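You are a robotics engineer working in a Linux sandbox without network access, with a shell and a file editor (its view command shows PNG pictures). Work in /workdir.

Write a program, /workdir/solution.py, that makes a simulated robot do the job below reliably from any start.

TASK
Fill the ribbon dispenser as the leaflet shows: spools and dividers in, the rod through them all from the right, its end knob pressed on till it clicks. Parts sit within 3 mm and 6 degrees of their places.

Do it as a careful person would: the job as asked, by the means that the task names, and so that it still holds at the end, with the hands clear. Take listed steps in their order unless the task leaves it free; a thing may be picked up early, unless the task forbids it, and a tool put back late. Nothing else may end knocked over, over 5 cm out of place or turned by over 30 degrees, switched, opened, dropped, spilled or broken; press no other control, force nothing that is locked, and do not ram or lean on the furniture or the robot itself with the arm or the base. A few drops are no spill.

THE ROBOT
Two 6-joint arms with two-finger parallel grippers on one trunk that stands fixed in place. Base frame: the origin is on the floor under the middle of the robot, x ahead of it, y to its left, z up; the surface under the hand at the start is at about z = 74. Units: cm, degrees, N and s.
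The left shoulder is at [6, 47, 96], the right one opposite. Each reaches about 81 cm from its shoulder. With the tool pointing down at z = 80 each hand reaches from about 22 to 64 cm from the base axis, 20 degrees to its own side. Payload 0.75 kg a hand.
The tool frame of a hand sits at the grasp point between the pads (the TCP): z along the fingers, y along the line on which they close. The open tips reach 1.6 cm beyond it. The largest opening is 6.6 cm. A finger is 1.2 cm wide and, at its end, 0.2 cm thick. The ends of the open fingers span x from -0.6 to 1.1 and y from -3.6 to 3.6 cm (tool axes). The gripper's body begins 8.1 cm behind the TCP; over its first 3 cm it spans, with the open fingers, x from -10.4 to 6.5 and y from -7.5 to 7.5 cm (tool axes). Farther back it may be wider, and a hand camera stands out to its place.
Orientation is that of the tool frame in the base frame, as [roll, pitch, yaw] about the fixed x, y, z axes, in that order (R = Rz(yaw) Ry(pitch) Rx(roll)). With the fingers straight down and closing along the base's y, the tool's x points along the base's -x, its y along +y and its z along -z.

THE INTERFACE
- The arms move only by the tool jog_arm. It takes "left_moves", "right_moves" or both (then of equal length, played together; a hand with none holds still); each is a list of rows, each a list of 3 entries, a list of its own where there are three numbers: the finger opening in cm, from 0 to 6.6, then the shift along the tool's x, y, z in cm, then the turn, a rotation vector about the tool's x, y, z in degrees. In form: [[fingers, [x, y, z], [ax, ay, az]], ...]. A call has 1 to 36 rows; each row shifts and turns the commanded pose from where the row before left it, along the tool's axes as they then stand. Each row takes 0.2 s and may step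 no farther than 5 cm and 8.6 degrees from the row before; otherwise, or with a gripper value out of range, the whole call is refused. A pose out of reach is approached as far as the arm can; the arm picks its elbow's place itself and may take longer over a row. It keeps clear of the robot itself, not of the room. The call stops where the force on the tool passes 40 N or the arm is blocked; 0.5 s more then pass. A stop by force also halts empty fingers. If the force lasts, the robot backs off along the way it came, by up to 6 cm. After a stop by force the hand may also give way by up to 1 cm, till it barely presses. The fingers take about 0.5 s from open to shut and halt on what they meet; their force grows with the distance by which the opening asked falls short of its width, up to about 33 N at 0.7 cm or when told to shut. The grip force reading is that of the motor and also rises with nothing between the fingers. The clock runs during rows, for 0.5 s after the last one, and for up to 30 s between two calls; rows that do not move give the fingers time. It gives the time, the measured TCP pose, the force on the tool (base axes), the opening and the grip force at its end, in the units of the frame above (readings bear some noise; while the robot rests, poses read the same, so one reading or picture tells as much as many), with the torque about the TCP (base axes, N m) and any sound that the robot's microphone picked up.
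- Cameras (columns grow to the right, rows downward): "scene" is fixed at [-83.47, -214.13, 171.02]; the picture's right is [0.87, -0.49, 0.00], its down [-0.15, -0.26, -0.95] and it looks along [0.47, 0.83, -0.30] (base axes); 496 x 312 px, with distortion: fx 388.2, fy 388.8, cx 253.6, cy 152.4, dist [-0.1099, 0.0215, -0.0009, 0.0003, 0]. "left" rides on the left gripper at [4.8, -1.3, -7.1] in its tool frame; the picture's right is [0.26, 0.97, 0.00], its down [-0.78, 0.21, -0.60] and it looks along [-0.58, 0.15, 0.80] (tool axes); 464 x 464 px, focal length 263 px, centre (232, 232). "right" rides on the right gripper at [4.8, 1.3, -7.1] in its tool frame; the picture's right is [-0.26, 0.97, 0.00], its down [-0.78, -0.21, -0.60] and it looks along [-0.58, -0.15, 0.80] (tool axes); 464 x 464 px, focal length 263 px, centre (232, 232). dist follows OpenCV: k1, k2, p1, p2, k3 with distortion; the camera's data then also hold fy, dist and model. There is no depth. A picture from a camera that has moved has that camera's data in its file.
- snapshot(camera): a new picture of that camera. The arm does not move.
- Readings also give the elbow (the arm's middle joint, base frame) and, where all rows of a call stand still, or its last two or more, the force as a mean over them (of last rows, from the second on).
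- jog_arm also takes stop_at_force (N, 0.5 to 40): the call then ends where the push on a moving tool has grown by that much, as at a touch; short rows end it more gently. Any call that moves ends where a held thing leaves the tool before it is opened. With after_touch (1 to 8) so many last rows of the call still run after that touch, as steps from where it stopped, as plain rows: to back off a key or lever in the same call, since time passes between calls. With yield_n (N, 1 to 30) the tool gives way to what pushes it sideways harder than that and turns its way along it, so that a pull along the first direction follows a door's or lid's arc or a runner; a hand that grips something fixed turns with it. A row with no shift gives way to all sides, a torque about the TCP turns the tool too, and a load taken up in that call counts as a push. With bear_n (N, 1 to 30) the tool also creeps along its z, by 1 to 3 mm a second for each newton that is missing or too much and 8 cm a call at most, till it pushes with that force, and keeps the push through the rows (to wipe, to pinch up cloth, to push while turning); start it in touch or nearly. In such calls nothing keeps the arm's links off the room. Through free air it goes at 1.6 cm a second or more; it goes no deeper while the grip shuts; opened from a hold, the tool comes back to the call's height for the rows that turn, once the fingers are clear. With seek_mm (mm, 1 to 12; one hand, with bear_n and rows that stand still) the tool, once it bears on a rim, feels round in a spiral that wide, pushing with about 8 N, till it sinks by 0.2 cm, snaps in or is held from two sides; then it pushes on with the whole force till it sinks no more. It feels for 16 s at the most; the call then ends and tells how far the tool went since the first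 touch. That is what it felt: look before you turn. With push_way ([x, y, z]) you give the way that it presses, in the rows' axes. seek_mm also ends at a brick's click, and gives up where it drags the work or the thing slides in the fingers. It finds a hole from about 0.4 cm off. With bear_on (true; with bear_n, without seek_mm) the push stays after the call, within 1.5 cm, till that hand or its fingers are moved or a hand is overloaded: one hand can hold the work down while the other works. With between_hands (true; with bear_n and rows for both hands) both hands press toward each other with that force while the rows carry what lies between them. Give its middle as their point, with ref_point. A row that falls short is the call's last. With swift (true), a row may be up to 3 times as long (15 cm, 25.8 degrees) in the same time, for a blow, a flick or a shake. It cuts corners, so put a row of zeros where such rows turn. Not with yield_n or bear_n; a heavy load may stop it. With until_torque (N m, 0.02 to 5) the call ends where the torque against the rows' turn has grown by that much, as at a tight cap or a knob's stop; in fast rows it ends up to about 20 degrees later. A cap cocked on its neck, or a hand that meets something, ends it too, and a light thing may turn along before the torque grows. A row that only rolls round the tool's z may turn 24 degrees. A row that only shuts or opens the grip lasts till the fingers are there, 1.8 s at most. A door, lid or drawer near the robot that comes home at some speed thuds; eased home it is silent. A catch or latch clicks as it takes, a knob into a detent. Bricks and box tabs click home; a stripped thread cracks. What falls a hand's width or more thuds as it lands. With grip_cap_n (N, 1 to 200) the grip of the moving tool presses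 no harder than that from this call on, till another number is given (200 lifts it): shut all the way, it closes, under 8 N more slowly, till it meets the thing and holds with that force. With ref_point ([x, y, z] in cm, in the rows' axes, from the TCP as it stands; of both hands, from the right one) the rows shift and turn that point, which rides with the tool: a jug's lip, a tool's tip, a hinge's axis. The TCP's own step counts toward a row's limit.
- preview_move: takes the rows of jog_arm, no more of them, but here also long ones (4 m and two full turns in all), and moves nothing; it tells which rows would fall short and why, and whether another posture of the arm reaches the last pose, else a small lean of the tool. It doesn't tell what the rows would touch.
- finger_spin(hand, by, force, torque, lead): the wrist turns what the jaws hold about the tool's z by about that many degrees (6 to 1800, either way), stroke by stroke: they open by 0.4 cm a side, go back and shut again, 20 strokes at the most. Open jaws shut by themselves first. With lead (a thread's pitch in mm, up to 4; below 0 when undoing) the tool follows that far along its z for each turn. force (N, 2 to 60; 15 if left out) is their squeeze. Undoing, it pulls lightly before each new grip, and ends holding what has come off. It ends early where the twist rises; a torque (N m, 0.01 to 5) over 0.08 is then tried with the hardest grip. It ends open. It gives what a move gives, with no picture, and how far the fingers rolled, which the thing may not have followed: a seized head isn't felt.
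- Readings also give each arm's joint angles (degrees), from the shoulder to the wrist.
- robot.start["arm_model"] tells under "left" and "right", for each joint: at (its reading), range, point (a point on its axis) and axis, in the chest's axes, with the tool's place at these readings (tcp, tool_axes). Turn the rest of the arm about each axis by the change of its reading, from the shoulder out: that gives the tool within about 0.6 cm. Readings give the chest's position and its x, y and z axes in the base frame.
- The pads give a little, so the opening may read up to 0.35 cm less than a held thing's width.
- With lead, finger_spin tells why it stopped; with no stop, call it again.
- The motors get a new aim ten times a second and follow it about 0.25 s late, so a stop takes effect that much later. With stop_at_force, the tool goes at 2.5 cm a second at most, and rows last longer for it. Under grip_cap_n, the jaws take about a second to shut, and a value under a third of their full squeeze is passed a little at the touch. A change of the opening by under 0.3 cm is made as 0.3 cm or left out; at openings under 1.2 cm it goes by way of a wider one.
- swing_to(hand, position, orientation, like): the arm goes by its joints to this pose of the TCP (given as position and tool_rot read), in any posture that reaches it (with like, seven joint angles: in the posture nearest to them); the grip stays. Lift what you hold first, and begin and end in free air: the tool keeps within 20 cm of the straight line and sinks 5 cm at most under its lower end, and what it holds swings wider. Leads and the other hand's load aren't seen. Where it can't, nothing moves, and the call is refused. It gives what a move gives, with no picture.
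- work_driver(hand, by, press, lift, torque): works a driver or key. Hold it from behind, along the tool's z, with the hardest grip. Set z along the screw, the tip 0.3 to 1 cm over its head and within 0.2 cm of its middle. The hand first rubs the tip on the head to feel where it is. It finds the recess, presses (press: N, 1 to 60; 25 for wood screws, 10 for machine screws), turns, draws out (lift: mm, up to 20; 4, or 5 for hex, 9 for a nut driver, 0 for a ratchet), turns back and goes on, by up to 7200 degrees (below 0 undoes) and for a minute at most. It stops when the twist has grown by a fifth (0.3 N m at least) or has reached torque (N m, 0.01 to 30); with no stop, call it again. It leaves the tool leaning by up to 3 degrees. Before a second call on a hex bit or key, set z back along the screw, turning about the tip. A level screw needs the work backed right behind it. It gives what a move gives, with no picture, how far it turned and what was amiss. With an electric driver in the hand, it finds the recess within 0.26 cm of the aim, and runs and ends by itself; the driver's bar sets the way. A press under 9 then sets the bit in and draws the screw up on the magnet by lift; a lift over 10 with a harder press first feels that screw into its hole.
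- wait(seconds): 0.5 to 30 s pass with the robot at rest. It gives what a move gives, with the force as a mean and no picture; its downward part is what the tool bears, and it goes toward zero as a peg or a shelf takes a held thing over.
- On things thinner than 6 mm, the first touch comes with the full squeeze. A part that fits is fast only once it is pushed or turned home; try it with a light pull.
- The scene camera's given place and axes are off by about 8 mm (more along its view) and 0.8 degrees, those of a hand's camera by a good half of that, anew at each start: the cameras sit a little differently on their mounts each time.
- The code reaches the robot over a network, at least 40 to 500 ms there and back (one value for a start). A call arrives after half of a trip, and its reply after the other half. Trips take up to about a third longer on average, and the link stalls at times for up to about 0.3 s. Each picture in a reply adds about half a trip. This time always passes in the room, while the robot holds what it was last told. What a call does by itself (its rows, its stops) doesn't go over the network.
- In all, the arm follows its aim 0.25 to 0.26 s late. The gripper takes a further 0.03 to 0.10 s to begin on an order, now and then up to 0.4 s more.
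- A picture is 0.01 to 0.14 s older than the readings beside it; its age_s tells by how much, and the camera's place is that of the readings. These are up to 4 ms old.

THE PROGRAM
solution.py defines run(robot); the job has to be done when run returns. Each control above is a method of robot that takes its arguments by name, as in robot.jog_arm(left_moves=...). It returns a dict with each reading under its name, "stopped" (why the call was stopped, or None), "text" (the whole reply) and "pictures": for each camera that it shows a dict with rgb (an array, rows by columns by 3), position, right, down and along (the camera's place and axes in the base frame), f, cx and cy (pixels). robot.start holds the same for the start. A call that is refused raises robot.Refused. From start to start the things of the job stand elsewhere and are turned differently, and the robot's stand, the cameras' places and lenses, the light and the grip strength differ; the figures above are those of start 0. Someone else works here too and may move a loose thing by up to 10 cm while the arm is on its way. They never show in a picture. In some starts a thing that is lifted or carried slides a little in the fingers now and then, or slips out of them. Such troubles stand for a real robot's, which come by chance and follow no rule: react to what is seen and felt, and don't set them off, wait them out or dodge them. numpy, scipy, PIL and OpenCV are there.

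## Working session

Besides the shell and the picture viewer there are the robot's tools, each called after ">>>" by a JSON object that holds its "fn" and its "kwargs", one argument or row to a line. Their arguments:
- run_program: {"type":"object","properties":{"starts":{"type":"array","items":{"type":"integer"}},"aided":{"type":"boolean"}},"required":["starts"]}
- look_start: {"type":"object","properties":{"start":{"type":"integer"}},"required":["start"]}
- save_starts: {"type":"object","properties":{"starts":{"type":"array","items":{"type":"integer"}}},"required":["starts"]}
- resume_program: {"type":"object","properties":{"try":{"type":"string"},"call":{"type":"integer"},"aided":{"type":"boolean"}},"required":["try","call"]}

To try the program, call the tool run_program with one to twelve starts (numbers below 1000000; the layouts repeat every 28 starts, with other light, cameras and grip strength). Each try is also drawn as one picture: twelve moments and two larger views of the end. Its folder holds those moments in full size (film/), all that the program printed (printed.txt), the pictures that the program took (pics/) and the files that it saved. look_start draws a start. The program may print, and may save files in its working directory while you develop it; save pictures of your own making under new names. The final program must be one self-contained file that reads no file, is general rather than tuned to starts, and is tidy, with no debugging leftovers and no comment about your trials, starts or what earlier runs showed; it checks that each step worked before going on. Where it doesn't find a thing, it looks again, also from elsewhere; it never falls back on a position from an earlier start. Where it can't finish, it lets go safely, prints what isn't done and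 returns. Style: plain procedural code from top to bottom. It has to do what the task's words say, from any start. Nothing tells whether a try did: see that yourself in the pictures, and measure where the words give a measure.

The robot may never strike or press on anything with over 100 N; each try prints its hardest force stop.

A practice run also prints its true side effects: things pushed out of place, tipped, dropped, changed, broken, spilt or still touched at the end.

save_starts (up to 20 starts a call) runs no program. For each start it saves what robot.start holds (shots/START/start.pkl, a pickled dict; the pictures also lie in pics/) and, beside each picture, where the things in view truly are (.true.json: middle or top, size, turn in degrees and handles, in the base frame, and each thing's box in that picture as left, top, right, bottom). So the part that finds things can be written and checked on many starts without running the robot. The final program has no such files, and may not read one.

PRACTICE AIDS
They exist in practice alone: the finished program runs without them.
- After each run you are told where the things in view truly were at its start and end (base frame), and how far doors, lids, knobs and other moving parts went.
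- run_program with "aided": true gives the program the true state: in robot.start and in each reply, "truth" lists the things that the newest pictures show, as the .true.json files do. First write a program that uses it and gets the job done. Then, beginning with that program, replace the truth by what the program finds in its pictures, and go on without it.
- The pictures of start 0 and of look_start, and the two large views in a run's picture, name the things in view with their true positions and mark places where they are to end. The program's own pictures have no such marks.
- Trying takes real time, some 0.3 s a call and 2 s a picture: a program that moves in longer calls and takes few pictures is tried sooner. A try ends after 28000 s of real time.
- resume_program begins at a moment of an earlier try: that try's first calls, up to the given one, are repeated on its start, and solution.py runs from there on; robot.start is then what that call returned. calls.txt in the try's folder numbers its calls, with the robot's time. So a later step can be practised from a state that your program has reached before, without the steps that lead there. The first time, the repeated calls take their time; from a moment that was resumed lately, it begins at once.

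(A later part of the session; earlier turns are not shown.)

```bash
cd /workdir; cat src/c_fit.py src/d_arm.py
```

```text
# ---------------------------------------------------------------- fitting models to pictures

def make_view(picture):
    """A picture without lens distortion, with its colour features; the camera's pose comes later."""
    rgb = np.asarray(picture["rgb"]).astype(np.float32)
    focal = np.array([picture["f"], picture.get("fy", picture["f"])], float)
    centre = np.array([picture["cx"], picture["cy"]], float) - 0.5
    if picture.get("dist") is not None:
        lens = np.array([[focal[0], 0, centre[0]], [0, focal[1], centre[1]], [0, 0, 1]])
        rgb = cv2.undistort(rgb, lens, np.array(picture["dist"], float))
    logs = np.log(cv2.GaussianBlur(rgb, (0, 0), 0.6) + 10)
    features = np.dstack([np.log(np.exp(logs).mean(2)), logs[..., 0] - logs[..., 1], logs[..., 2] - logs[..., 1]])
    return Record(rgb=rgb, features=features, focal=focal, centre=centre, pose=np.eye(4),
                  size=np.array(rgb.shape[1::-1]), free=np.ones(rgb.shape[:2], np.uint8),
                  white=np.array([np.percentile(features[..., 0], 97), 0.02, -0.11]), likeness={})


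def project(view, points):
    local = apply(inverse(view.pose), points)
    return local[..., :2] / np.maximum(local[..., 2:], 0.1) * view.focal + view.centre, local[..., 2]


def rays_through(view, pixels):
    flat = (np.asarray(pixels, float) - view.centre) / view.focal
    return unit(np.c_[flat, np.ones(len(flat))]) @ view.pose[:3, :3].T


def on_level(view, pixels, z):
    """Where the rays through these pixels meet a level plane."""
    rays = rays_through(view, pixels)
    return view.pose[:3, 3] + rays * ((z - view.pose[2, 3]) / np.minimum(rays[:, 2], -1e-3))[:, None]


def sample(image, pixels):
    """The image at these pixels, between pixels too; zero outside it."""
    grid = pixels.reshape(-1, pixels.shape[-2], 2).astype(np.float32)
    values = cv2.remap(image, grid[..., 0], grid[..., 1], cv2.INTER_LINEAR)
    return values.reshape(pixels.shape[:-1] + image.shape[2:])


def hide(view, corners, margin):
    """Leave the outline of a convex solid out of all fits in this picture."""
    pixels, depth = project(view, corners)
    if (depth > 0.3).sum() >= 3:
        outline = cv2.convexHull(pixels[depth > 0.3].clip(-5000, 5000).round().astype(np.int32))
        cv2.fillConvexPoly(view.free, outline, 0)
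        cv2.polylines(view.free, [outline], True, 0, 2 * margin + 1)


def cast(things, origin, rays):
    """Distance, number, material and normal of the first solid on each ray; -1 where there is none."""
    distance = np.full(len(rays), np.inf)
    solid, material = np.full((2, len(rays)), -1)
    normal = np.zeros((len(rays), 3))
    first = 0
    for thing in things:
        shape, axes = thing.shape, thing.pose[:3, :3]
        start, ways = apply(inverse(thing.pose), origin), rays @ axes
        ahead = ways @ (shape.middles - start).T
        ray, part = np.nonzero(length(shape.middles - start) ** 2 - ahead ** 2 < shape.radii ** 2)
        slope = np.einsum("nfk,nk->nf", shape.planes[part, :, :3], ways[ray])
        reach = -(shape.planes @ np.r_[start, 1])[part] / np.where(np.abs(slope) < 1e-9, 1e-9, slope)
        enter = np.where(slope < 0, reach, -np.inf)
        face, enter = enter.argmax(1), enter.max(1)
        hit = (enter > 0) & (enter < np.where(slope >= 0, reach, np.inf).min(1)) & (enter < distance[ray])
        order = np.flatnonzero(hit)[np.argsort(-enter[hit])]
        ray, part = ray[order], part[order]
        distance[ray], solid[ray], material[ray] = enter[order], first + part, shape.materials[part]
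        normal[ray] = shape.planes[part, face[order], :3] @ axes.T
        first += len(shape.radii)
    return distance, solid, material, normal


def visible_edges(view, movers, others):
    """The edge points of the movers that the view should show, and the colour step across each."""
    eye = view.pose[:3, 3]
    firsts = np.cumsum([0] + [len(thing.shape.radii) for thing in movers])
    points = np.vstack([apply(thing.pose, thing.shape.points) for thing in movers])
    runs = np.vstack([thing.shape.runs @ thing.pose[:3, :3].T for thing in movers])
    sides = np.vstack([thing.shape.sides @ thing.pose[:3, :3].T for thing in movers])
    owners = np.concatenate([thing.shape.owners + first for thing, first in zip(movers, firsts)])
    facing = np.einsum("nsk,nk->ns", sides, eye - points) > 0
    smooth = (sides[:, 0] * sides[:, 1]).sum(1) > 0.85
    pixels, depth = project(view, points)
    keep = np.where(smooth, facing.sum(1) == 1, facing.any(1)) & (depth > 1)
    keep &= ((pixels > 3) & (pixels < view.size - 4)).all(1)
    keep &= sample(view.free, pixels.clip(0, view.size)) > 0
    keep = np.flatnonzero(keep)
    keep = keep[np.sort(np.unique(pixels[keep] // 2 @ [1, 1000], return_index=True)[1])]
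    points, pixels, owners = points[keep], pixels[keep], owners[keep]
    along = unit(project(view, points + 0.01 * runs[keep])[0] - pixels)
    across = along[:, ::-1] * [-1, 1]
    rays = rays_through(view, np.vstack([pixels, pixels - 1.2 * across, pixels + 1.2 * across]))
    distance, solid, material, normal = (
        found.reshape(3, len(points), *found.shape[1:]) for found in cast(movers + others, eye, rays))
    keep = (distance[0] > length(points - eye) - 0.05) & (solid[1:] == owners).any(0)
    alike = material[1] == material[2]
    crease = alike & ((normal[1] * normal[2]).sum(1) > 0.85)
    keep &= ~(crease & np.isclose(distance[1], distance[2], atol=1))
    looks = LOOKS[np.where(material < 0, MATERIALS.index("table"), material)]
    looks[..., 0] -= 0.45 * (1 - normal[..., 2].clip(0, 1)) * (material >= 0)
    step = looks[2] - looks[1]
    vague = (material[1:] == MATERIALS.index("hole")).any(0)
    vague |= (np.abs(step[:, 0]) < 0.35) & (length(step[:, 1:]) < 0.12)
    step[:, 0] = np.where(np.abs(step[:, 0]) < 0.35, 0, 0.35 * step[:, 0])
    return Record(points=points[keep], pixels=pixels[keep], across=across[keep], vague=vague[keep],
                  step=unit(step[keep]), outline=(material[1:] < 0).any(0)[keep],
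                  weight=np.where(vague | alike, 0.35, 1.0)[keep])


def edge_score(edges, change):
    """How well changes of the features across the edges agree with the expected ones, 0 to 1."""
    change = change * np.float32([0.35, 1, 1])
    agreed = (change * edges.step[:, None]).sum(-1)
    agreed = agreed * np.clip(1.6 * agreed / (length(change) + 1e-6), 0, 1)
    agreed = np.where(edges.vague[:, None], np.abs(change[..., 0]), agreed)
    return agreed / (agreed + 0.05)


def match_edges(view, edges, reach):
    """The offset of the best picture edge within reach of each model edge, and its weight."""
    offsets = np.arange(-reach - 1.5, reach + 1.6, 0.5)
    grid = edges.pixels[:, None] + offsets[:, None] * edges.across[:, None]
    features, rgb = sample(view.features, grid), sample(view.rgb, grid)
    slope = length(rgb[:, 2:] - rgb[:, :-2])
    before, middle, after = slope[:, 1:-3], slope[:, 2:-2], slope[:, 3:-1]
    offsets, grid = offsets[3:-3], grid[:, 3:-3]
    score = edge_score(edges, features[:, 6:] - features[:, :-6]) * middle / (middle + 6)
    score *= (middle >= after) & (middle > before) & (sample(view.free, grid) > 0)
    score *= ((grid > 2) & (grid < view.size - 3)).all(-1)
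    best = np.arange(len(score)), (score * np.exp(-0.5 * (offsets / reach) ** 2)).argmax(1)
    bend = np.minimum(before[best] - 2 * middle[best] + after[best], -1e-6)
    return offsets[best[1]] + 0.25 * (before[best] - after[best]) / bend, score[best] * (score[best] > 0.1)


def pixel_motion(view, points, pivot):
    """How the pixels of points move with a small step of the pivot that carries them."""
    local = apply(inverse(view.pose), points)
    lens = np.zeros((len(points), 2, 3))
    lens[:, 0, 0] = lens[:, 1, 1] = 1
    lens[:, :, 2] = -local[:, :2] / local[:, 2:]
    shift = lens * view.focal[:, None] / local[:, 2, None, None] @ view.pose[:3, :3].T @ pivot[:3, :3]
    return np.concatenate([shift, np.cross(apply(inverse(pivot), points)[:, None], shift)], axis=2)


def carried(things, motion):
    return [make_thing(thing.name, thing.shape, motion @ thing.pose) for thing in things]


def coarse_steps(sights, pivot, covariance):
    """A few promising steps of the pivot within its uncertainty, by a narrowing random search."""
    random = np.random.default_rng(0)
    root = np.linalg.cholesky(covariance + 1e-12 * np.eye(6))
    tracks = []
    for view, movers, others in sights:
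        edges = visible_edges(view, movers, others)
        chance = edges.weight * random.random(len(edges.weight)) ** 0.5
        some = np.argsort(-chance)[:260]
        if len(some) >= 8:
            edges = Record(**{name: values[some] for name, values in vars(edges).items()})
            tracks.append((view, edges, pixel_motion(view, edges.points, pivot) @ root))
    if not tracks:
        return [np.zeros(6)]
    flow = np.vstack([track[2].reshape(-1, 6) for track in tracks])
    strength, ways = np.linalg.eigh(2 * flow.T @ flow / len(flow))
    strength = np.sqrt(strength.clip(1e-6))
    if strength.max() < 1.2:
        return [np.zeros(6)]
    kept, width = np.zeros((1, 6)), 1.2 * strength.max()
    while True:
        blur = np.clip(width / 5, 1, 4)
        tries = kept[np.arange(500) % len(kept)]
        tries = np.r_[kept, tries + random.normal(size=(500, 6)) * np.minimum(width / strength, 1.1) @ ways.T]
        total = -0.3 * (tries ** 2).sum(1)
        for view, edges, motion in tracks:
            soft = cv2.GaussianBlur(view.features, (0, 0), blur * 0.7)
            grid = edges.pixels[:, None] + np.einsum("npk,tk->ntp", motion, tries)
            gap = blur * edges.across[:, None]
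            score = edge_score(edges, sample(soft, grid + gap) - sample(soft, grid - gap))
            inside = (sample(view.free, grid + gap) > 0) & (sample(view.free, grid - gap) > 0)
            total += edges.weight @ np.where(inside, score, 0.15)
        width *= 0.5
        kept = []
        for good in tries[np.argsort(-total)[:60]]:
            if len(kept) < 6 and all(length((good - other) @ ways * strength) > max(width, 2) for other in kept):
                kept.append(good)
        kept = np.array(kept)
        if width < 1:
            return list(kept[:3] @ root.T)


def refine(sights, pivot, covariance, step, reaches):
    """Move the pivot's things onto the picture edges near them."""
    prior = np.linalg.inv(covariance + 1e-12 * np.eye(6))
    fit = Record(step=step, information=np.zeros((6, 6)), support=0.0, share=0.0)
    for reach in reaches:
        moved = pivot @ step_pose(fit.step)
        rows = []
        for view, movers, others in sights:
            edges = visible_edges(view, carried(movers, moved @ inverse(pivot)), others)
            if len(edges.points) >= 4:
                slopes = np.einsum("np,npk->nk", edges.across, pixel_motion(view, edges.points, moved))
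                rows.append((slopes, *match_edges(view, edges, reach), edges.weight))
        if not rows:
            break
        slopes, offsets, scores, weights = (np.concatenate(column) for column in zip(*rows))
        change = np.zeros(6)
        for scale in (reach, reach / 2, reach / 3, reach / 4, reach / 4):
            misses = offsets - slopes @ change
            trust = 0.5 * scores * weights / (1 + (misses / scale) ** 2) ** 2
            fit.information = slopes.T @ (slopes * trust[:, None])
            change = np.linalg.solve(fit.information + prior, slopes.T @ (trust * offsets) - prior @ fit.step)
        fit.step = step_between(pivot, moved @ step_pose(change))
        fit.support = weights @ (np.minimum(2 * scores, 1) * np.exp(-0.5 * (misses / 0.7) ** 2))
        fit.share = fit.support / weights.sum()
    fit.merit = fit.support * fit.share - 0.5 * fit.step @ prior @ fit.step
    return fit


def align(sights, pivot, covariance):
    """The step of the pivot that best lays its things on the pictures.

    Each sight is (view, things that move with the pivot, things that only hide them).
    """
    fits = [refine(sights, pivot, covariance, step, (4, 3)) for step in coarse_steps(sights, pivot, covariance)]
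    return refine(sights, pivot, covariance, max(fits, key=lambda fit: fit.merit).step, (3, 2, 2))


# ---------------------------------------------------------------- searching pictures

def likeness(view, material):
    """For each pixel, from -1 to 1, how much it looks like a material; zero where it is hidden."""
    if material not in view.likeness:
        light, tint = view.features[..., 0] - view.white[0], view.features[..., 1:] - view.white[1:]
        strength, wanted = length(tint), np.array(COLOURS[material])
        if material == "hole":
            like = 0 * light
        elif material == "white":
            like = np.minimum((light + 0.4) / 0.2, (0.16 - strength) / 0.08)
        else:
            aside = np.arccos(np.clip(unit(tint) @ unit(wanted[1:]), -1, 1)) / DEG
            like = np.minimum((22 - aside) / 8, (strength / length(wanted[1:]) - 0.45) / 0.15)
            like = np.minimum(like, (wanted[0] + 0.5 - light) / 0.1 if material == "knob" else (light + 1.9) / 0.2)
        view.likeness[material] = (like.clip(-1, 1) * view.free).astype(np.float32)
    return view.likeness[material]


def patches(view, material, least=8):
    """The middles of the patches of a material in the picture, largest first."""
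    mask = cv2.morphologyEx(np.uint8(likeness(view, material) > 0), cv2.MORPH_CLOSE, np.ones((5, 5)))
    _, _, sizes, middles = cv2.connectedComponentsWithStats(mask)
    areas = sizes[1:, cv2.CC_STAT_AREA]
    return middles[1:][np.argsort(-areas)[:(areas >= least).sum()]]


def cover(view, thing, shifts, cell, others):
    """For each shift of a thing, the area on which the picture agrees with it, less that on which it does not."""
    eye, corners = view.pose[:3, 3], corners_of(thing)
    middle = (corners.min(0) + corners.max(0)) / 2
    right = unit(np.cross(middle - eye, view.pose[:3, 1]))
    span = np.arange(-1.2, 1.2, cell / length(corners - middle).max()) * length(corners - middle).max()
    grid = np.array(list(product(span, span))) @ [right, unit(np.cross(middle - eye, right))]
    rays = unit(middle + grid - eye)
    distance, solid, material, _ = cast([thing] + others, eye, rays)
    total = np.zeros(len(shifts))
    for kind in set(material[(solid >= 0) & (solid < len(thing.shape.radii))]):
        mine = (material == kind) & (solid < len(thing.shape.radii))
        pixels = project(view, eye + rays[mine] * distance[mine, None] + shifts[:, None])[0]
        agree = sample(likeness(view, MATERIALS[kind]), pixels.clip(-9, 9999)).sum(1)
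        total += agree * (0.3 if MATERIALS[kind] == "white" else 1)
    return total * cell ** 2


def search(views, shape, poses, reach, cell, others=()):
    """Each pose, shifted on its level to where the thing fits best, with its score; the best come first."""
    span = np.arange(-reach, reach + 0.01, cell)
    shifts = np.array(list(product(span, span, [0])))
< truncated lines 278-314 >
...ool in the robot's frame."""
    plane = turn(Z, -joints[0])
    elbow = arm.shoulder + UPPER_ARM * (plane @ turn(Y, joints[1] + ELBOW_BEND))[:, 2]
    forearm = plane @ turn(Y, joints[1] + joints[2]) @ turn(Z, -joints[3])
    axes = forearm @ turn(Y, joints[4]) @ turn(Z, -joints[5])
    return pose(elbow, forearm), pose(elbow + FOREARM * forearm[:, 2] + HAND * axes[:, 2], axes)


def forward(arm, joints):
    return links(arm, joints)[1]


def backward(arm, tool):
    """The joints, elbow up, for a pose in the robot's frame; the arm is straight if that is too far."""
    wrist = tool[:3, 3] - HAND * tool[:3, 2] - arm.shoulder
    far = length(wrist)
    swing, lean = -np.arctan2(wrist[1], wrist[0]) / DEG, np.arctan2(length(wrist[:2]), wrist[2]) / DEG
    bend = (UPPER_ARM ** 2 - FOREARM ** 2) * np.array([1, -1])
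    upper, fore = np.arccos(np.clip((far ** 2 + bend) / (2 * far * np.array([UPPER_ARM, FOREARM])), -1, 1)) / DEG
    axes = (turn(Z, -swing) @ turn(Y, lean + fore)).T @ tool[:3, :3]
    wrist_joints = (-np.arctan2(axes[1, 2], axes[0, 2]), np.arccos(np.clip(axes[2, 2], -1, 1)),
                    -np.arctan2(axes[2, 1], -axes[2, 0]))
    return np.r_[swing, lean - upper - ELBOW_BEND, upper + fore + ELBOW_BEND, np.array(wrist_joints) / DEG]


def slopes_of(arm, joints):
    """The tool's step for one degree of each joint."""
    tool = forward(arm, joints)
    return np.array([step_between(tool, forward(arm, joints + 0.01 * one)) / 0.01 for one in np.eye(6)]).T


def tool_pose(arm, joints=None):
    """The true pose of the tool in the board's frame."""
    return arm.base @ forward(arm, (arm.joints if joints is None else joints) + arm.offsets)


def joints_for(arm, tool):
    return backward(arm, inverse(arm.base) @ tool) - arm.offsets


def reserve(joints):
    """By how many degrees these joints stay inside the ranges where the arm works well."""
    return min((joints - JOINTS_FROM).min(), (JOINTS_TO - joints).min())


def take_reading(arm, reply):
    """Joints that agree with both the joint readings and the finer reading of the tool."""
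    side = arm.side
    joints = np.delete(reply[side + "_joint angles"], 2) * [arm.sign, 1, 1, arm.sign, 1, arm.sign]
    axes = Rotation.from_euler("xyz", reply[side + "_tool_rot"], degrees=True).as_matrix()
    weights = np.repeat([5, 1 / DEG], 3)
    slopes = slopes_of(arm, joints) * weights[:, None]
    miss = step_between(forward(arm, joints), pose(reply[side + "_position"], axes)) * weights
    arm.joints = joints + np.linalg.solve(slopes.T @ slopes + np.eye(6), slopes.T @ miss)
    arm.width, arm.force = reply[side + "_gripper_width"], np.array(reply[side + "_force"])
    carry_along(arm)


def carry_along(arm):
    if arm.held is not None:
        arm.held.pose = tool_pose(arm) @ arm.hold


def send(job, aims, **options):
    """Play rows of commanded joints, given by side; returns why it stopped, or None."""
    rows = {}
    for side, joints in aims.items():
        arm, rows[side + "_moves"] = job.arms[side], []
        for aim in joints:
            command = arm.command if aim is None else forward(arm, aim)
            step = step_between(arm.command, command).round(9)
            rows[side + "_moves"].append([arm.opening, step[:3].tolist(), (step[3:] / DEG).tolist()])
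            arm.command = command
    reply = job.robot.jog_arm(**rows, **options)
    job.clicked |= any(sound in str(reply.get("heard")) for sound in ("snap", "click"))
    for arm in job.arms.values():
        take_reading(arm, reply)
    for side in aims:
        if "measured one" in (reply["stopped"] or ""):
            job.arms[side].command = forward(job.arms[side], job.arms[side].joints)
    for arm in job.arms.values():
        check_hold(arm)
    return reply["stopped"]


def check_hold(arm):
    """Raise Dropped if the fingers have closed on nothing."""
    if arm.held is not None and arm.width < 0.3 * arm.grip.width:
        thing, arm.held = arm.held, None
        thing.lost = True
        raise Dropped(f"the {thing.name} slipped out of the {arm.side} hand")


def learn_lag(arm, miss, way, moved):
    """Kalman step for the sag and the friction of each joint."""
    arm.lag_doubt[:, 0, 0] += 0.03 ** 2 + (0.012 * moved) ** 2
    slopes = np.c_[np.ones(6), -way]
    shared = np.einsum("jab,jb->ja", arm.lag_doubt, slopes)
    gain = shared / ((shared * slopes).sum(1) + (0.15 / np.maximum(np.abs(way), 0.1)) ** 2)[:, None]
    arm.lag += gain * miss[:, None]
    arm.lag[:, 1] = arm.lag[:, 1].clip(0.03, 1.5)
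    arm.lag_doubt -= gain[:, :, None] * shared[:, None]


def follow(job, arm, path, rests=0, touching=False, **options):
    """Follow rows of joints, leading each joint by its friction; returns why it stopped, or None."""
    for first in range(0, len(path), 33):
        rows, start = np.array(path[first:first + 33]), tool_pose(arm)[:3, 3]
        padded = np.r_[[arm.joints] * 3, rows, rows[-1:]]
        ways = ((padded[4:] - padded[:-4]) / 0.15).clip(-1, 1)
        aims = rows - arm.lag[:, 0] + arm.lag[:, 1] * ways
        aimed = backward(arm, arm.command)
        lead_in = joint_path(arm, aimed, aims[0], ease=False)[:-1][:2]
        stopped = send(job, {arm.side: [*lead_in, *aims] + [None] * rests}, **options)
        miss = arm.joints - rows[-1]
        if stopped or np.abs(miss).max() > 4 and not touching:
            line = [a + (b - a) * part for a, b in zip([aimed, *aims], aims) for part in np.linspace(0, 1, 9)]
            places = np.array([forward(arm, aim)[:3, 3] for aim in line])
            nearest = line[length(places - forward(arm, arm.joints)[:3, 3]).argmin()]
            arm.command = forward(arm, nearest if stopped else arm.joints - arm.lag[:, 0])
            arm.lag_doubt[:, 0, 0] += 0.3 ** 2
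            return stopped or "the arm fell short"
        if not touching:
            learn_lag(arm, miss, ways[-1], length(tool_pose(arm)[:3, 3] - start))
    return None


def eased(count):
    """Parts of a way of so many full rows, with a gentle start and end."""
    speeds = np.minimum(np.minimum(np.arange(1, count + 4), np.arange(count + 3, 0, -1) ** 1.4 * 0.6), 3)
    return np.cumsum(speeds) / speeds.sum()


def reaching(arm, joints, place):
    """These joints, with shoulder and elbow changed to bring the tool to a place in the robot's frame."""
    for _ in range(3):
        miss = apply(inverse(forward(arm, joints)), place)
        if length(miss) < 0.3:
            break
        slopes = slopes_of(arm, joints)[:3, :3]
        change = np.linalg.solve(slopes.T @ slopes + 0.01 * np.eye(3), slopes.T @ miss).clip(-15, 15)
        joints = np.r_[(joints[:3] + change).clip(JOINTS_FROM[:3] - 3, JOINTS_TO[:3] + 3), joints[3:]]
    return joints


def joint_path(arm, start, end, ease=True):
    """Rows between two sets of joints on which the wrist turns evenly and the tool keeps to a straight line."""
    places = np.linspace(forward(arm, start)[:3, 3], forward(arm, end)[:3, 3], 7)
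    knots = np.array([reaching(arm, joints, place) for joints, place in zip(np.linspace(start, end, 7), places)])
    tools = [forward(arm, joints) for joints in knots]
    steps = np.array([step_between(*pair) for pair in zip(tools, tools[1:])])
    rows = 6 * max(length(steps[:, :3]).max() / 3.4, length(steps[:, 3:]).max() / DEG / 6)
    count = max(1, int(np.ceil(rows)))
    parts = eased(count) if ease else np.arange(1, count + 1) / count
    return list(np.array([np.interp(parts, np.linspace(0, 1, 7), column) for column in knots.T]).T)


def line_path(arm, start, goal, pace):
    """Rows on the straight way of the tool, at about this many cm a row."""
    step = step_between(start, goal)
    rows = max(length(step[:3]) / pace, length(step[3:]) / DEG / 4)
    parts = eased(int(np.ceil(rows))) if rows > 2 else (0.6, 1)
    path = [joints_for(arm, blend(start, goal, part)) for part in parts]
    if min(map(reserve, path)) < -7:
        raise Trouble(f"the {arm.side} arm cannot reach that far")
    return path


def slide(job, arm, goal, pace=1.0, **options):
    """Move the tool straight to a pose; returns why it stopped, or None."""
    return follow(job, arm, line_path(arm, tool_pose(arm), goal, pace), **options)


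def miss_at(arm, goal, point):
    """How far a point of the tool is from where it is at the goal, and the tool's turn from there."""
    tool = tool_pose(arm)
    return apply(tool, point) - apply(goal, point), length(step_between(goal, tool)[3:]) / DEG


def settle(job, arm, goal, within=0.12, point=TIP, tries=6):
    """Correct the tool till a point of it is so near its place along each axis; tells if nothing was in the way."""
    lag, misses = arm.lag.copy(), []
    while True:
        shift, angle = miss_at(arm, goal, point)
        misses.append(length(shift))
        if (np.abs(shift) < within).all() and angle < 0.8:
            return True
        stuck = len(misses) > 2 and min(misses[-2:]) > 0.4 and misses[-1] > 0.7 * misses[-2]
        if stuck or len(misses) > tries or slide(job, arm, goal, 0.5):
            break
    if misses[-1] > 0.4:
        arm.lag = lag
        arm.lag_doubt[:, 0, 0] += 0.2 ** 2
    return misses[-1] <= 0.4


def press(job, pushes):
    """Have each tool, given as (arm, pose, force), push from that pose with that force."""
    aims = {}
    for arm, tool, force in pushes:
        lead = COMPLIANCE * (force @ tool[:3, :3] @ slopes_of(arm, arm.joints)[:3]) / DEG / 100
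        aim = joints_for(arm, tool) - arm.lag[:, 0] + lead + arm.lag[:, 1] * (lead / 0.5).clip(-1, 1)
        aims[arm.side] = np.linspace(backward(arm, arm.command), aim, 6)[1:]
    return send(job, aims)


def set_fingers(job, arm, opening):
    arm.opening = opening
    send(job, {arm.side: [None, None]})


# ---------------------------------------------------------------- keeping clear

@lru_cache(maxsize=None)
def forearm_shape():
    return make_shape([(box(-4, 4, -4, 4, -4, FOREARM), "finger")], 0.6)


def arm_things(arm, joints, opening):
    forearm, tool = links(arm, joints + arm.offsets)
    return [make_thing("hand", hand_shape(arm.sign, round(opening, 1)), arm.base @ tool),
            make_thing("forearm", forearm_shape(), arm.base @ forearm)]


def other_arm(job, arm):
    return job.arms["right" if arm.side == "left" else "left"]


def besides(job, *names):
    """The things whose places are known, except the named ones."""
    return [thing for name, thing in job.things.items() if name not in names and not thing.lost]


def obstacles(job, arm, but=(), arms_give_way=False):
    """All that this arm must keep clear of, except the named things and, if so told, an idle other arm."""
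    other = other_arm(job, arm)
    things = [thing for thing in besides(job, *but) if thing is not arm.held] + job.room
    return things + ([] if arms_give_way and not other.held else arm_things(other, other.joints, other.width))


def clearance(moving, things, least=-9.0, most=3.0):
    """The least gap between moving things and others; the search ends once it is under least."""
    for first, second in product(moving, things):
        most = gap(first, second, most)
        if most < least:
            break
    return most


def load_at(arm, joints):
    """The arm and what it holds."""
    moving = arm_things(arm, joints, arm.width)
    return moving + ([make_thing("load", arm.held.shape, moving[0].pose @ arm.hold)] if arm.held else [])


def is_free(arm, path, things, margin):
    """Whether a path keeps the margin, or near its ends at least what they have."""
    ends = [clearance(load_at(arm, joints), things, most=margin) for joints in (path[0], path[-1])]
    places = np.array([forward(arm, joints)[:3, 3] for joints in path])
    needs = [end + margin / 7 * length(places - place) for end, place in zip(ends, places[[0, -1]])]
    needs = np.minimum(np.min(needs, axis=0), margin) - 0.1
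    return all(clearance(load_at(arm, path[row]), things, needs[row], margin) >= needs[row]
               for first in (2, 0, 1, 3) for row in range(first, len(path), 4))


def displaced(arm, joints, by):
    """Joints that hold the tool so far from there, nearer the shoulder where the reach is short."""
    tool = shifted(tool_pose(arm, joints), by)
    inward = length(by) * unit((apply(arm.base, arm.shoulder) - tool[:3, 3]) * [1, 1, 0])
    choices = [joints_for(arm, shifted(tool, part * inward)) for part in (0, 0.3, 0.7, -0.3)]
    return next((choice for choice in choices if reserve(choice) > -3), joints)


def detours(arm, start, end):
    """Stops on the way between two sets of joints: none, low ones, high ones, and then any."""
    yield []
    if arm.held:
        for up, far, way in product((1, 3), (4, 8), (X, -X, Y, -Y)):
            yield [displaced(arm, (start + end) / 2, far * way + up * Z)]
    for up, down in ((0, 3), (3, 0), (3, 3), (0, 6), (6, 0), (6, 6), (10, 10), (17, 17)):
        yield [displaced(arm, start, up * Z), displaced(arm, end, down * Z)]
    for up in (6, 14):
        yield [displaced(arm, start, up * Z), np.array([0, -5, 100, 0, 80, 0.0]), displaced(arm, end, up * Z)]
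    for first, last in np.random.default_rng(0).uniform((-9, -8, 1), (5, 8, 12), (40, 2, 3)):
        yield [displaced(arm, start, first), displaced(arm, end, last)]


def route(job, arm, end):
    """Rows to these joints that keep clear of everything, or None."""
    things, start = obstacles(job, arm), arm.joints
    for margin in (1.8, 1.0, 0.5):
        for detour in detours(arm, start, end):
            stops = [start, *detour, end]
            legs = [leg for leg in zip(stops, stops[1:]) if np.abs(leg[0] - leg[1]).max() > 0.05]
            path = [start] + [joints for leg in legs for joints in joint_path(arm, *leg)]
            if is_free(arm, path, things, margin):
                return path[1:]
    return None


def travel(job, arm, goal):
    """Take the tool through free air to a pose."""
    end = joints_for(arm, goal)
    if reserve(end) < -3:
        raise Trouble(f"the {arm.side} arm cannot reach that far")
    for _ in range(3):
        path = route(job, arm, end)
        if path is None:
            raise Trouble(f"the {arm.side} arm has no free way")
        stopped = follow(job, arm, path, rests=1)
        if not stopped:
            return
    raise Trouble(f"the {arm.side} arm was stopped: {stopped}")


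def park(job, arm):
    go_near(job, arm, pinch((-8, 30 * arm.sign, 16), -Z, Y))


def go_near(job, arm, goal):
    shift, angle = miss_at(arm, goal, TIP)
    if length(shift) > 1.5 or angle > 5:
        travel(job, arm, goal)


def is_in_way(job, arm, *goals):
    """Whether the other arm stands where this one is to go."""
    other = other_arm(job, arm)
    moving = [part for goal in goals for part in load_at(arm, joints_for(arm, goal))]
    return clearance(moving, load_at(other, other.joints), 2.5) < 2.5


def make_room(job, arm, *goals):
    if not other_arm(job, arm).held and is_in_way(job, arm, *goals):
        park(job, other_arm(job, arm))
```

```bash
cd /workdir; tail -n 12 src/c_fit.py; head -n 36 src/d_arm.py; cat src/e_see.py
```

```text
    return total * cell ** 2


def search(views, shape, poses, reach, cell, others=()):
    """Each pose, shifted on its level to where the thing fits best, with its score; the best come first."""
    span = np.arange(-reach, reach + 0.01, cell)
    shifts = np.array(list(product(span, span, [0])))
    found = []
    for where in poses:
        total = sum(cover(view, make_thing("", shape, where), shifts, cell, list(others)) for view in views)
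        found.append((total.max(), shifted(where, shifts[total.argmax()])))
    return sorted(found, key=lambda hit: -hit[0])
# ---------------------------------------------------------------- moving the arms

UPPER_ARM, FOREARM, HAND, ELBOW_BEND = 30.6, 30.0, 19.98, 11.22
JOINTS_FROM = np.array([-150, -80, 27, -125, 15, -165])
JOINTS_TO = np.array([150, 66, 160, 125, 118, 165])
FRICTION = np.array([0.3, 0.6, 0.42, 0.15, 0.1, 0.2])   # degrees by which moving joints trail
COMPLIANCE = np.array([0.75, 0.22, 0.27, 0.95, 0.5, 1.5])   # degrees per N m
WIDE_OPEN = 6.6


def make_arm(robot, side):
    """An arm. Its joints count like those of the left one; base and offsets turn readings into true poses."""
    start = robot.start
    arm = Record(
        side=side, sign=1 if side == "left" else -1,
        shoulder=np.add(start["arm_model"][side]["point"][1], start["chest position"]),
        base=pose(), offsets=np.zeros(6), doubt=np.zeros((12, 12)), calibrated=False,
        opening=WIDE_OPEN, held=None, hold=None, grip=None,
        lag=np.c_[np.zeros(6), FRICTION], lag_doubt=np.tile(np.diag([0.5, 0.1]) ** 2, (6, 1, 1)))
    take_reading(arm, start)
    arm.command = forward(arm, arm.joints)
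    arm.mount = arm.told_mount = inverse(arm.command) @ camera_pose(start["pictures"][side])
    return arm


def camera_pose(picture):
    axes = np.c_[picture["right"], picture["down"], picture["along"]]
    return pose(picture["position"], Rotation.from_matrix(axes).as_matrix())


def links(arm, joints):
    """The poses of forearm (at the elbow) and tool in the robot's frame."""
    plane = turn(Z, -joints[0])
    elbow = arm.shoulder + UPPER_ARM * (plane @ turn(Y, joints[1] + ELBOW_BEND))[:, 2]
    forearm = plane @ turn(Y, joints[1] + joints[2]) @ turn(Z, -joints[3])
    axes = forearm @ turn(Y, joints[4]) @ turn(Z, -joints[5])
# ---------------------------------------------------------------- seeing

def take_view(job, arm):
    """A new picture of a hand's camera, placed as the arm's model has it, with the hands left out."""
    picture = job.robot.snapshot(camera=arm.side)["pictures"][arm.side]
    arm.joints = backward(arm, camera_pose(picture) @ inverse(arm.told_mount))
    carry_along(arm)
    view, other = make_view(picture), other_arm(job, arm)
    view.pose = tool_pose(arm) @ arm.mount
    for corners in hand_corners(arm.sign, arm.width)[:4]:
        hide(view, apply(tool_pose(arm), corners), 3)
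    for corners in hand_corners(other.sign, other.width):
        hide(view, apply(tool_pose(other), corners), 3)
    return view


def calibrate_camera(job, arm):
    """Find how the camera sits on its hand from the fingers in its pictures."""
    sights = []
    for opening in (2.6, WIDE_OPEN):
        set_fingers(job, arm, opening)
        view = make_view(job.robot.snapshot(camera=arm.side)["pictures"][arm.side])
        view.pose = arm.told_mount
        sights.append((view, [make_thing("fingers", finger_shape(arm.width), pose())], []))
    fit = align(sights, arm.told_mount, spread(0.4, 0.4))
    if fit.share < 0.5:
        return False
    arm.mount = arm.told_mount @ inverse(step_pose(fit.step))
    return True


def look(job, arm):
    """A picture located against board and holder, which may have been shifted since the last one."""
    view = take_view(job, arm)
    view.located = (learn_place(job, arm, view, np.r_[[0.01] * 3, [0] * 3, [0.02] * 6], 0.45, 50)
                    or learn_place(job, arm, view, np.r_[1, 1, 0.1, 0, 0, 1.5 * DEG, [0.1] * 6], 0.58, 100))
    measure_light(job, view)
    return view


def learn_place(job, arm, view, drift, share, support):
    """A Kalman step learns the arm's errors from a view if enough of the kit's edges fit; tells if they did."""
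    tool, doubt = tool_pose(arm), arm.doubt + np.diag(drift ** 2)
    back = tool[:3, :3].T
    slopes = np.c_[np.block([[back, back @ np.cross(np.eye(3), tool[:3, 3]).T], [0 * back, back]]),
                   slopes_of(arm, arm.joints + arm.offsets)]
    prior = slopes @ doubt @ slopes.T + spread(0.05, 0.15)
    kit = [job.things["board"], job.things["holder"]]
    fit = align([(view, kit, besides(job, "board", "holder"))], tool, prior)
    if fit.share < share or fit.support < support:
        return False
    gain = doubt @ slopes.T @ np.linalg.inv(prior)
    change = gain @ step_between(step_pose(fit.step), pose())
    arm.base, arm.offsets = step_pose(change[:6]) @ arm.base, arm.offsets + change[6:]
    arm.doubt = doubt - gain @ (prior - np.linalg.inv(np.linalg.inv(prior) + fit.information)) @ gain.T
    view.pose = tool @ inverse(step_pose(fit.step)) @ arm.mount
    carry_along(arm)
    return True


def measure_light(job, view):
    """Take brightness and tint of white from those of the board."""
    spots = np.array(list(product(np.arange(-12, 13, 2), np.arange(-35, 36, 2), [0])))
    pixels, depth = project(view, spots)
    pixels = pixels[(depth > 1) & (sample(view.free, pixels.clip(-9, 9999)) > 0)]
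    if len(pixels) > 20:
        view.white = np.median(sample(view.features, pixels), axis=0) - COLOURS["board"]


def fit_thing(job, thing, views, doubt, pivot=None):
    """Fit a thing to pictures without changing it; the doubt is about the pivot's axes."""
    pivot = thing.pose if pivot is None else pivot
    fit = align([(view, [thing], besides(job, thing.name)) for view in views], pivot, doubt)
    fit.pose = pivot @ step_pose(fit.step) @ inverse(pivot) @ thing.pose
    return fit


def locate(job, thing, views, doubt, pivot=None):
    """Bring a thing's pose up to date; tells if it was seen near where it was thought to be."""
    fit = fit_thing(job, thing, views, doubt, pivot)
    if fit.share < 0.6:
        wide = fit_thing(job, thing, views, 9 * doubt, pivot)
        fit = wide if wide.merit > 1.2 * fit.merit else fit
    seen = fit.share > 0.42 and fit.support > 15
    if seen:
        thing.pose = fit.pose
    return seen


def middle_of(thing):
    return apply(thing.pose, (thing.shape.corners.min(0) + thing.shape.corners.max(0)) / 2)


def locate_held(job, arm, views, slack=1.0):
    """Find how a thing lies in the fingers."""
    doubt = spread(np.array([0.25, 0.06, 0.25]) * slack, np.array([1.2, 4, 1.2]) * slack)
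    seen = locate(job, arm.held, views, doubt, tool_pose(arm) @ pose(TIP))
    arm.hold = inverse(tool_pose(arm)) @ arm.held.pose
    return seen


def relocate(job, thing, views):
    """Locate a thing again, be it at rest or in a hand."""
    for arm in job.arms.values():
        if arm.held is thing:
            return locate_held(job, arm, views)
    angle = min(4, 18 / np.ptp(thing.shape.corners, axis=0).max())
    doubt = spread((0.25, 0.25, 0.06 if views[-1].located else 0.2), (angle / 2, angle / 2, angle))
    return locate(job, thing, views, doubt, pose(middle_of(thing)))


def locate_holder(job, views):
    """The holder has a little play between its stops."""
    holder = job.things["holder"]
    if locate(job, holder, views, spread((0.06, 0.06, 1e-3), (1e-3, 1e-3, 0.3))):
        holder.pose = pose(holder.pose[:3, 3] * [1, 1, 0], turn(Z, yaw_of(holder.pose)))


def yaw_of(frame):
    return np.arctan2(frame[1, 0], frame[0, 0]) / DEG


def aimed(arm, target, yaw, tilt, distance):
    """A pose whose camera has the target at this distance, in the part of the picture below the fingers."""
    axes = turn(Z, yaw) @ turn(Y, 180 - tilt)
    sight = unit(np.array([-0.33, 0.09 * arm.sign, 0.94]))
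    return pose(target - axes @ (arm.mount[:3, 3] + distance * sight), axes)


def find_holder(view, shape):
    """The holder's rough pose from the teal in a picture, or None."""
    spots = [spot for spot in on_level(view, patches(view, "teal", 150)[:6], 2) if length(spot[:2]) < 62]
    poses = [pose(spot * [1, 1, 0], turn(Z, yaw)) for spot in spots[:3] for yaw in range(-18, 19, 6)]
    found = search([view], shape, poses, 6, 0.6)
    return found[0][1] if found and found[0][0] > 35 else None


def page_contrast(view, rim, inward):
    """How much a rim, given in any number of places, looks like that of a white page."""
    inside, outside = (project(view, rim + way * inward)[0].clip(-9, 9999) for way in (0.5, -0.9))
    step = sample(view.features, inside)[..., 0] - sample(view.features, outside)[..., 0]
    like = np.minimum(sample(likeness(view, "white"), inside) + 0.7, (step - 0.07) / 0.12).clip(-1, 1)
    return (like * sample(view.free, inside) * sample(view.free, outside)).sum(1)


def find_leaflet(job, views):
    """Locate the leaflet behind the board by the rim of its page; tells if it was seen."""
    up = unit(np.array([13.2, 0, 26.6]))
    rim = [(y * Y + 0.3 * Z, up) for y in np.arange(-20, 21, 1.6)]
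    rim += [(side * 21 * Y + 0.3 * Z + high * up, -side * Y) for side in (1, -1) for high in np.arange(1, 20, 1.6)]
    rim, inward = np.swapaxes(rim, 0, 1)
    best = 0, None
    for x in np.arange(12, 44, 0.5):
        places = np.array([(x, y, TABLE_Z) for y in np.arange(-30, 30, 0.5)])
        for axes in (turn(Z, yaw) for yaw in range(-24, 25, 2)):
            scores = sum(page_contrast(view, places[:, None] + rim @ axes.T, inward @ axes.T) for view in views)
            best = max(best, (scores.max(), pose(places[scores.argmax()], axes)), key=lambda hit: hit[0])
    if best[0] < 14:
        return False
    job.things["leaflet"] = make_thing("leaflet", leaflet_shape(), best[1])
    locate(job, job.things["leaflet"], views, spread((0.3, 0.3, 0.03), (0.05, 0.3, 0.8)))
    return True


def viewpoints(job, arm, target, yaw, tilt, distance, avoid=()):
    """Free poses within reach that look at a target, the nearest to the wish first."""
    things = obstacles(job, arm) + list(avoid)
    changes = product(range(-45, 46, 15), range(-30, 31, 10), range(0, 21, 3))
    for around, over, farther in sorted(changes, key=lambda change: length(np.divide(change, (15, 10, 3)))):
        goal = aimed(arm, target, yaw + around, tilt + over, distance + farther)
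        joints = joints_for(arm, goal)
        if reserve(joints) > 3 and clearance(load_at(arm, joints), things, 4, 4) >= 4:
            yield goal


def watch(job, arm, *wish, avoid=()):
    """Open an empty hand and take it to where its camera sees a target; tells if there is such a place."""
    if arm.opening != WIDE_OPEN:
        set_fingers(job, arm, WIDE_OPEN)
    goal = next(viewpoints(job, arm, *wish, avoid=avoid), None)
    if goal is not None:
        go_near(job, arm, goal)
    return goal is not None


# ---------------------------------------------------------------- finding loose things

SEARCH_SPOTS = ((-4, 0), (6, 24), (0, -20), (16, 8), (20, 30), (-4, 38), (-16, 16), (-16, -16), (18, -18),
                (32, 24), (12, 46), (0, -40))


def ground_at(place):
    return 0.0 if abs(place[0]) < 13 and abs(place[1]) < 36 else TABLE_Z


def resting_poses(thing, view, pixel, tilts):
    """Ways in which a round thing could rest at this pixel, with its axis so many degrees from level."""
    radius, half = size_of(thing)
    poses = [pose((0, y, AXIS_Z)) for y in BAYS.values()
             if thing.name in BAYS and length(on_level(view, [pixel], 5)[0] - (0, y, 5)) < 3.5]
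    for tilt in tilts:
        height = radius * np.cos(tilt * DEG) + half * abs(np.sin(tilt * DEG))
        middle = on_level(view, [pixel], height)[0]
        step = 3 if thing.name == "rod" else 360 if tilt == 90 else 30 if tilt else 15
        for ground in {ground_at(middle + 0.8 * radius * way) for way in (X, -X, Y, -Y)}:
            place = on_level(view, [pixel], ground + height)[0]
            poses += [pose(place, turn(Z, yaw) @ turn(X, tilt)) for yaw in range(0, 360 if tilt else 180, step)]
    return poses


def round_guesses(thing, view, others, tilts):
    """Likely poses of a spool, the knob or the rod, from the patches of its colour."""
    radius = size_of(thing)[0]
    pixels = patches(view, thing.name if thing.name in BAYS else "knob")[:12]
    spots = on_level(view, pixels, radius)
    behind = cast(others, view.pose[:3, 3], rays_through(view, pixels))[0] - length(spots - view.pose[:3, 3])
    for pixel in pixels[(behind > -1.6 * radius) & (np.abs(spots[:, :2]) < 58).all(1)][:3]:
        found = search([view], thing.shape, resting_poses(thing, view, pixel, tilts), radius, radius / 8, others)
        yield from (where for score, where in found[:3] if score > 0.15 * radius ** 2)


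def new_edges(view, others):
    """The strength of edges that no known thing explains: a picture for each of eight directions across them."""
    known, soft = visible_edges(view, others, []), cv2.GaussianBlur(view.features, (0, 0), 0.8)
    slopes = np.stack(np.gradient(soft, axis=(1, 0)), -1)
    pictures = []
    for angle in np.arange(8) * np.pi / 8:
        across, along = np.array([[np.cos(angle), np.sin(angle)], [-np.sin(angle), np.cos(angle)]])
        strength = np.maximum(length(slopes @ across) - 1.5 * length(slopes @ along) - 0.004, 0)
        strength = np.float32(strength / (strength + 0.015))
        for pixel in known.pixels[np.abs(known.across @ across) > 0.85]:
            cv2.circle(strength, pixel.round().astype(int).tolist(), 3, 0, -1)
        pictures.append((cv2.GaussianBlur(cv2.dilate(strength, np.ones((3, 3))), (0, 0), 1.3) - 0.3) * view.free)
    return pictures


def divider_guesses(divider, view, others, spot):
    """Likely poses of a divider that stands, leans or lies near a spot, from its outline and its wood."""
    corners = plate(DIVIDER_OUTLINE, 0) - DIVIDER_MIDDLE
    sides = list(zip(corners, np.roll(corners, 1, axis=0), (6, 8, 6, 5, 3, 5)))
    runs = np.array([(end - start) / count for start, end, count in sides for _ in range(count)])
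    rim = np.array([start + (end - start) * (k + 0.5) / count for start, end, count in sides for k in range(count)])
    span = np.arange(-12, 12.1, 0.5)
    places = np.array(list(product(span, span, [0]))) + spot * [1, 1, 0]
    edges, wood = new_edges(view, others), np.minimum(likeness(view, "divider"), 0)
    found = []
    tips = [(90, 0), *product((77, 60, 42, 22, 0), (0, 90, 180, 270))]
    for (lean, spin), yaw in product(tips, range(0, 360, 10)):
        axes = turn(Z, yaw) @ turn(X, lean) @ turn(Y, spin)
        points = rim @ axes.T
        middles = places + (0.2 - points[:, 2].min()) * Z
        steps = np.diff(project(view, middles.mean(0) + [points, points + runs @ axes.T])[0], axis=0)[0]
        ways = np.round(np.arctan2(steps[:, 0], -steps[:, 1]) * 8 / np.pi).astype(int) % 8
        pixels = project(view, points[:, None] + middles)[0].clip(-9, 9999)
        score = sum(length(steps[ways == way]) @ sample(edges[way], pixels[ways == way]) for way in set(ways))
        score += length(steps[::3]) @ sample(wood, 0.7 * pixels[::3] + 0.3 * pixels.mean(0)) * 2
        found.append((score.max(), pose(middles[score.argmax()] - axes @ DIVIDER_MIDDLE, axes)))
    guesses = []
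    for score, where in sorted(found, key=lambda hit: -hit[0])[:80]:
        outline = apply(where, plate(DIVIDER_OUTLINE, 0))
        if all(length(outline[:, None] - other).min(1).max() > 1.3 for _, other in guesses):
            guesses.append((where, outline))
    return [where for where, _ in guesses[:6]]


def best_guess(job, thing, views, guesses, doubt):
    """Fit each guess to the pictures and take the best if it is good; tells if one was."""
    things = [make_thing(thing.name, thing.shape, where) for where in guesses]
    fits = [fit_thing(job, guess, views, doubt, pose(centre_of(guess))) for guess in things]
    best = max(fits, key=lambda fit: fit.merit, default=None)
    if best is None or best.share < 0.45 or best.support < 15 * len(views):
        return False
    thing.pose, thing.lost = best.pose, False
    return True


def centre_of(thing):
    """The point about which a thing's guesses are uncertain."""
    return apply(thing.pose, DIVIDER_MIDDLE * is_divider(thing))


def face_hole(knob, views):
    """Turn the knob's frame so that its hole is at the end where the pictures show a dark middle."""
    darker = 0
    for view, end in product(views, (KNOB_HALF, -KNOB_HALF)):
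        facing = unit(view.pose[:3, 3] - apply(knob.pose, end * Y)) @ knob.pose[:3, 1] * np.sign(end)
        ring, middle = (np.median(sample(view.features, project(view, apply(knob.pose, disc(radius, end)))[0])[:, 0])
                        for radius in (0.9, 0.2))
        darker += end * max(facing - 0.2, 0) * np.clip(ring - middle - 0.12, -0.12, 0.12)
    if darker > 0:
        knob.pose = about_face(knob.pose)


def find(job, thing, views, spot=None):
    """Search pictures of one spot for a thing; tells if it was found."""
    others = besides(job, thing.name)
    if is_divider(thing):
        guesses = [where for view in views for where in divider_guesses(thing, view, others, spot)]
        return best_guess(job, thing, views, guesses, spread((0.4, 0.4, 0.6), 7))
    for tilts in ((-2,), (4, 9)) if thing.name == "rod" else ((0, 90), (30, 60)):
        guesses = [where for view in views for where in round_guesses(thing, view, others, tilts)]
        doubt = spread((0.35, 0.35, 0.25), 2 if thing.name == "rod" else 7 if 30 in tilts else (2, 2, 7))
        if best_guess(job, thing, views, guesses, doubt):
            if thing.name == "knob":
                face_hole(thing, views)
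            return True
    return False


def look_round(job, arm, spot, distance):
    """Two pictures of a spot from different sides."""
    views = []
    for yaw, tilt in ((-5, 8), (-55, 30)):
        if watch(job, arm, spot, yaw * arm.sign, tilt, distance):
            views.append(look(job, arm))
    return views


def seek(job, thing):
    """Look for a thing at one spot after another, first where it was last; then look at it closely."""
    last = centre_of(thing)[:2]
    for x, y in (last, *sorted(SEARCH_SPOTS, key=lambda spot: length(spot - last))):
        arm, other = (job.left, job.right) if y > -12 and not job.left.held or job.right.held else (job.right, job.left)
        if not other.held:
            park(job, other)
        spot = np.array([x, y, 1.5])
        if find(job, thing, look_round(job, arm, spot, 31), spot):
            spot = centre_of(thing)
            views = look_round(job, arm, spot, 22)
            thing.lost = not (best_guess(job, thing, views, [thing.pose], spread(0.3, 3)) or find(job, thing, views, spot))
            if not thing.lost:
                return
    raise Trouble(f"the {thing.name} is not to be seen")
```

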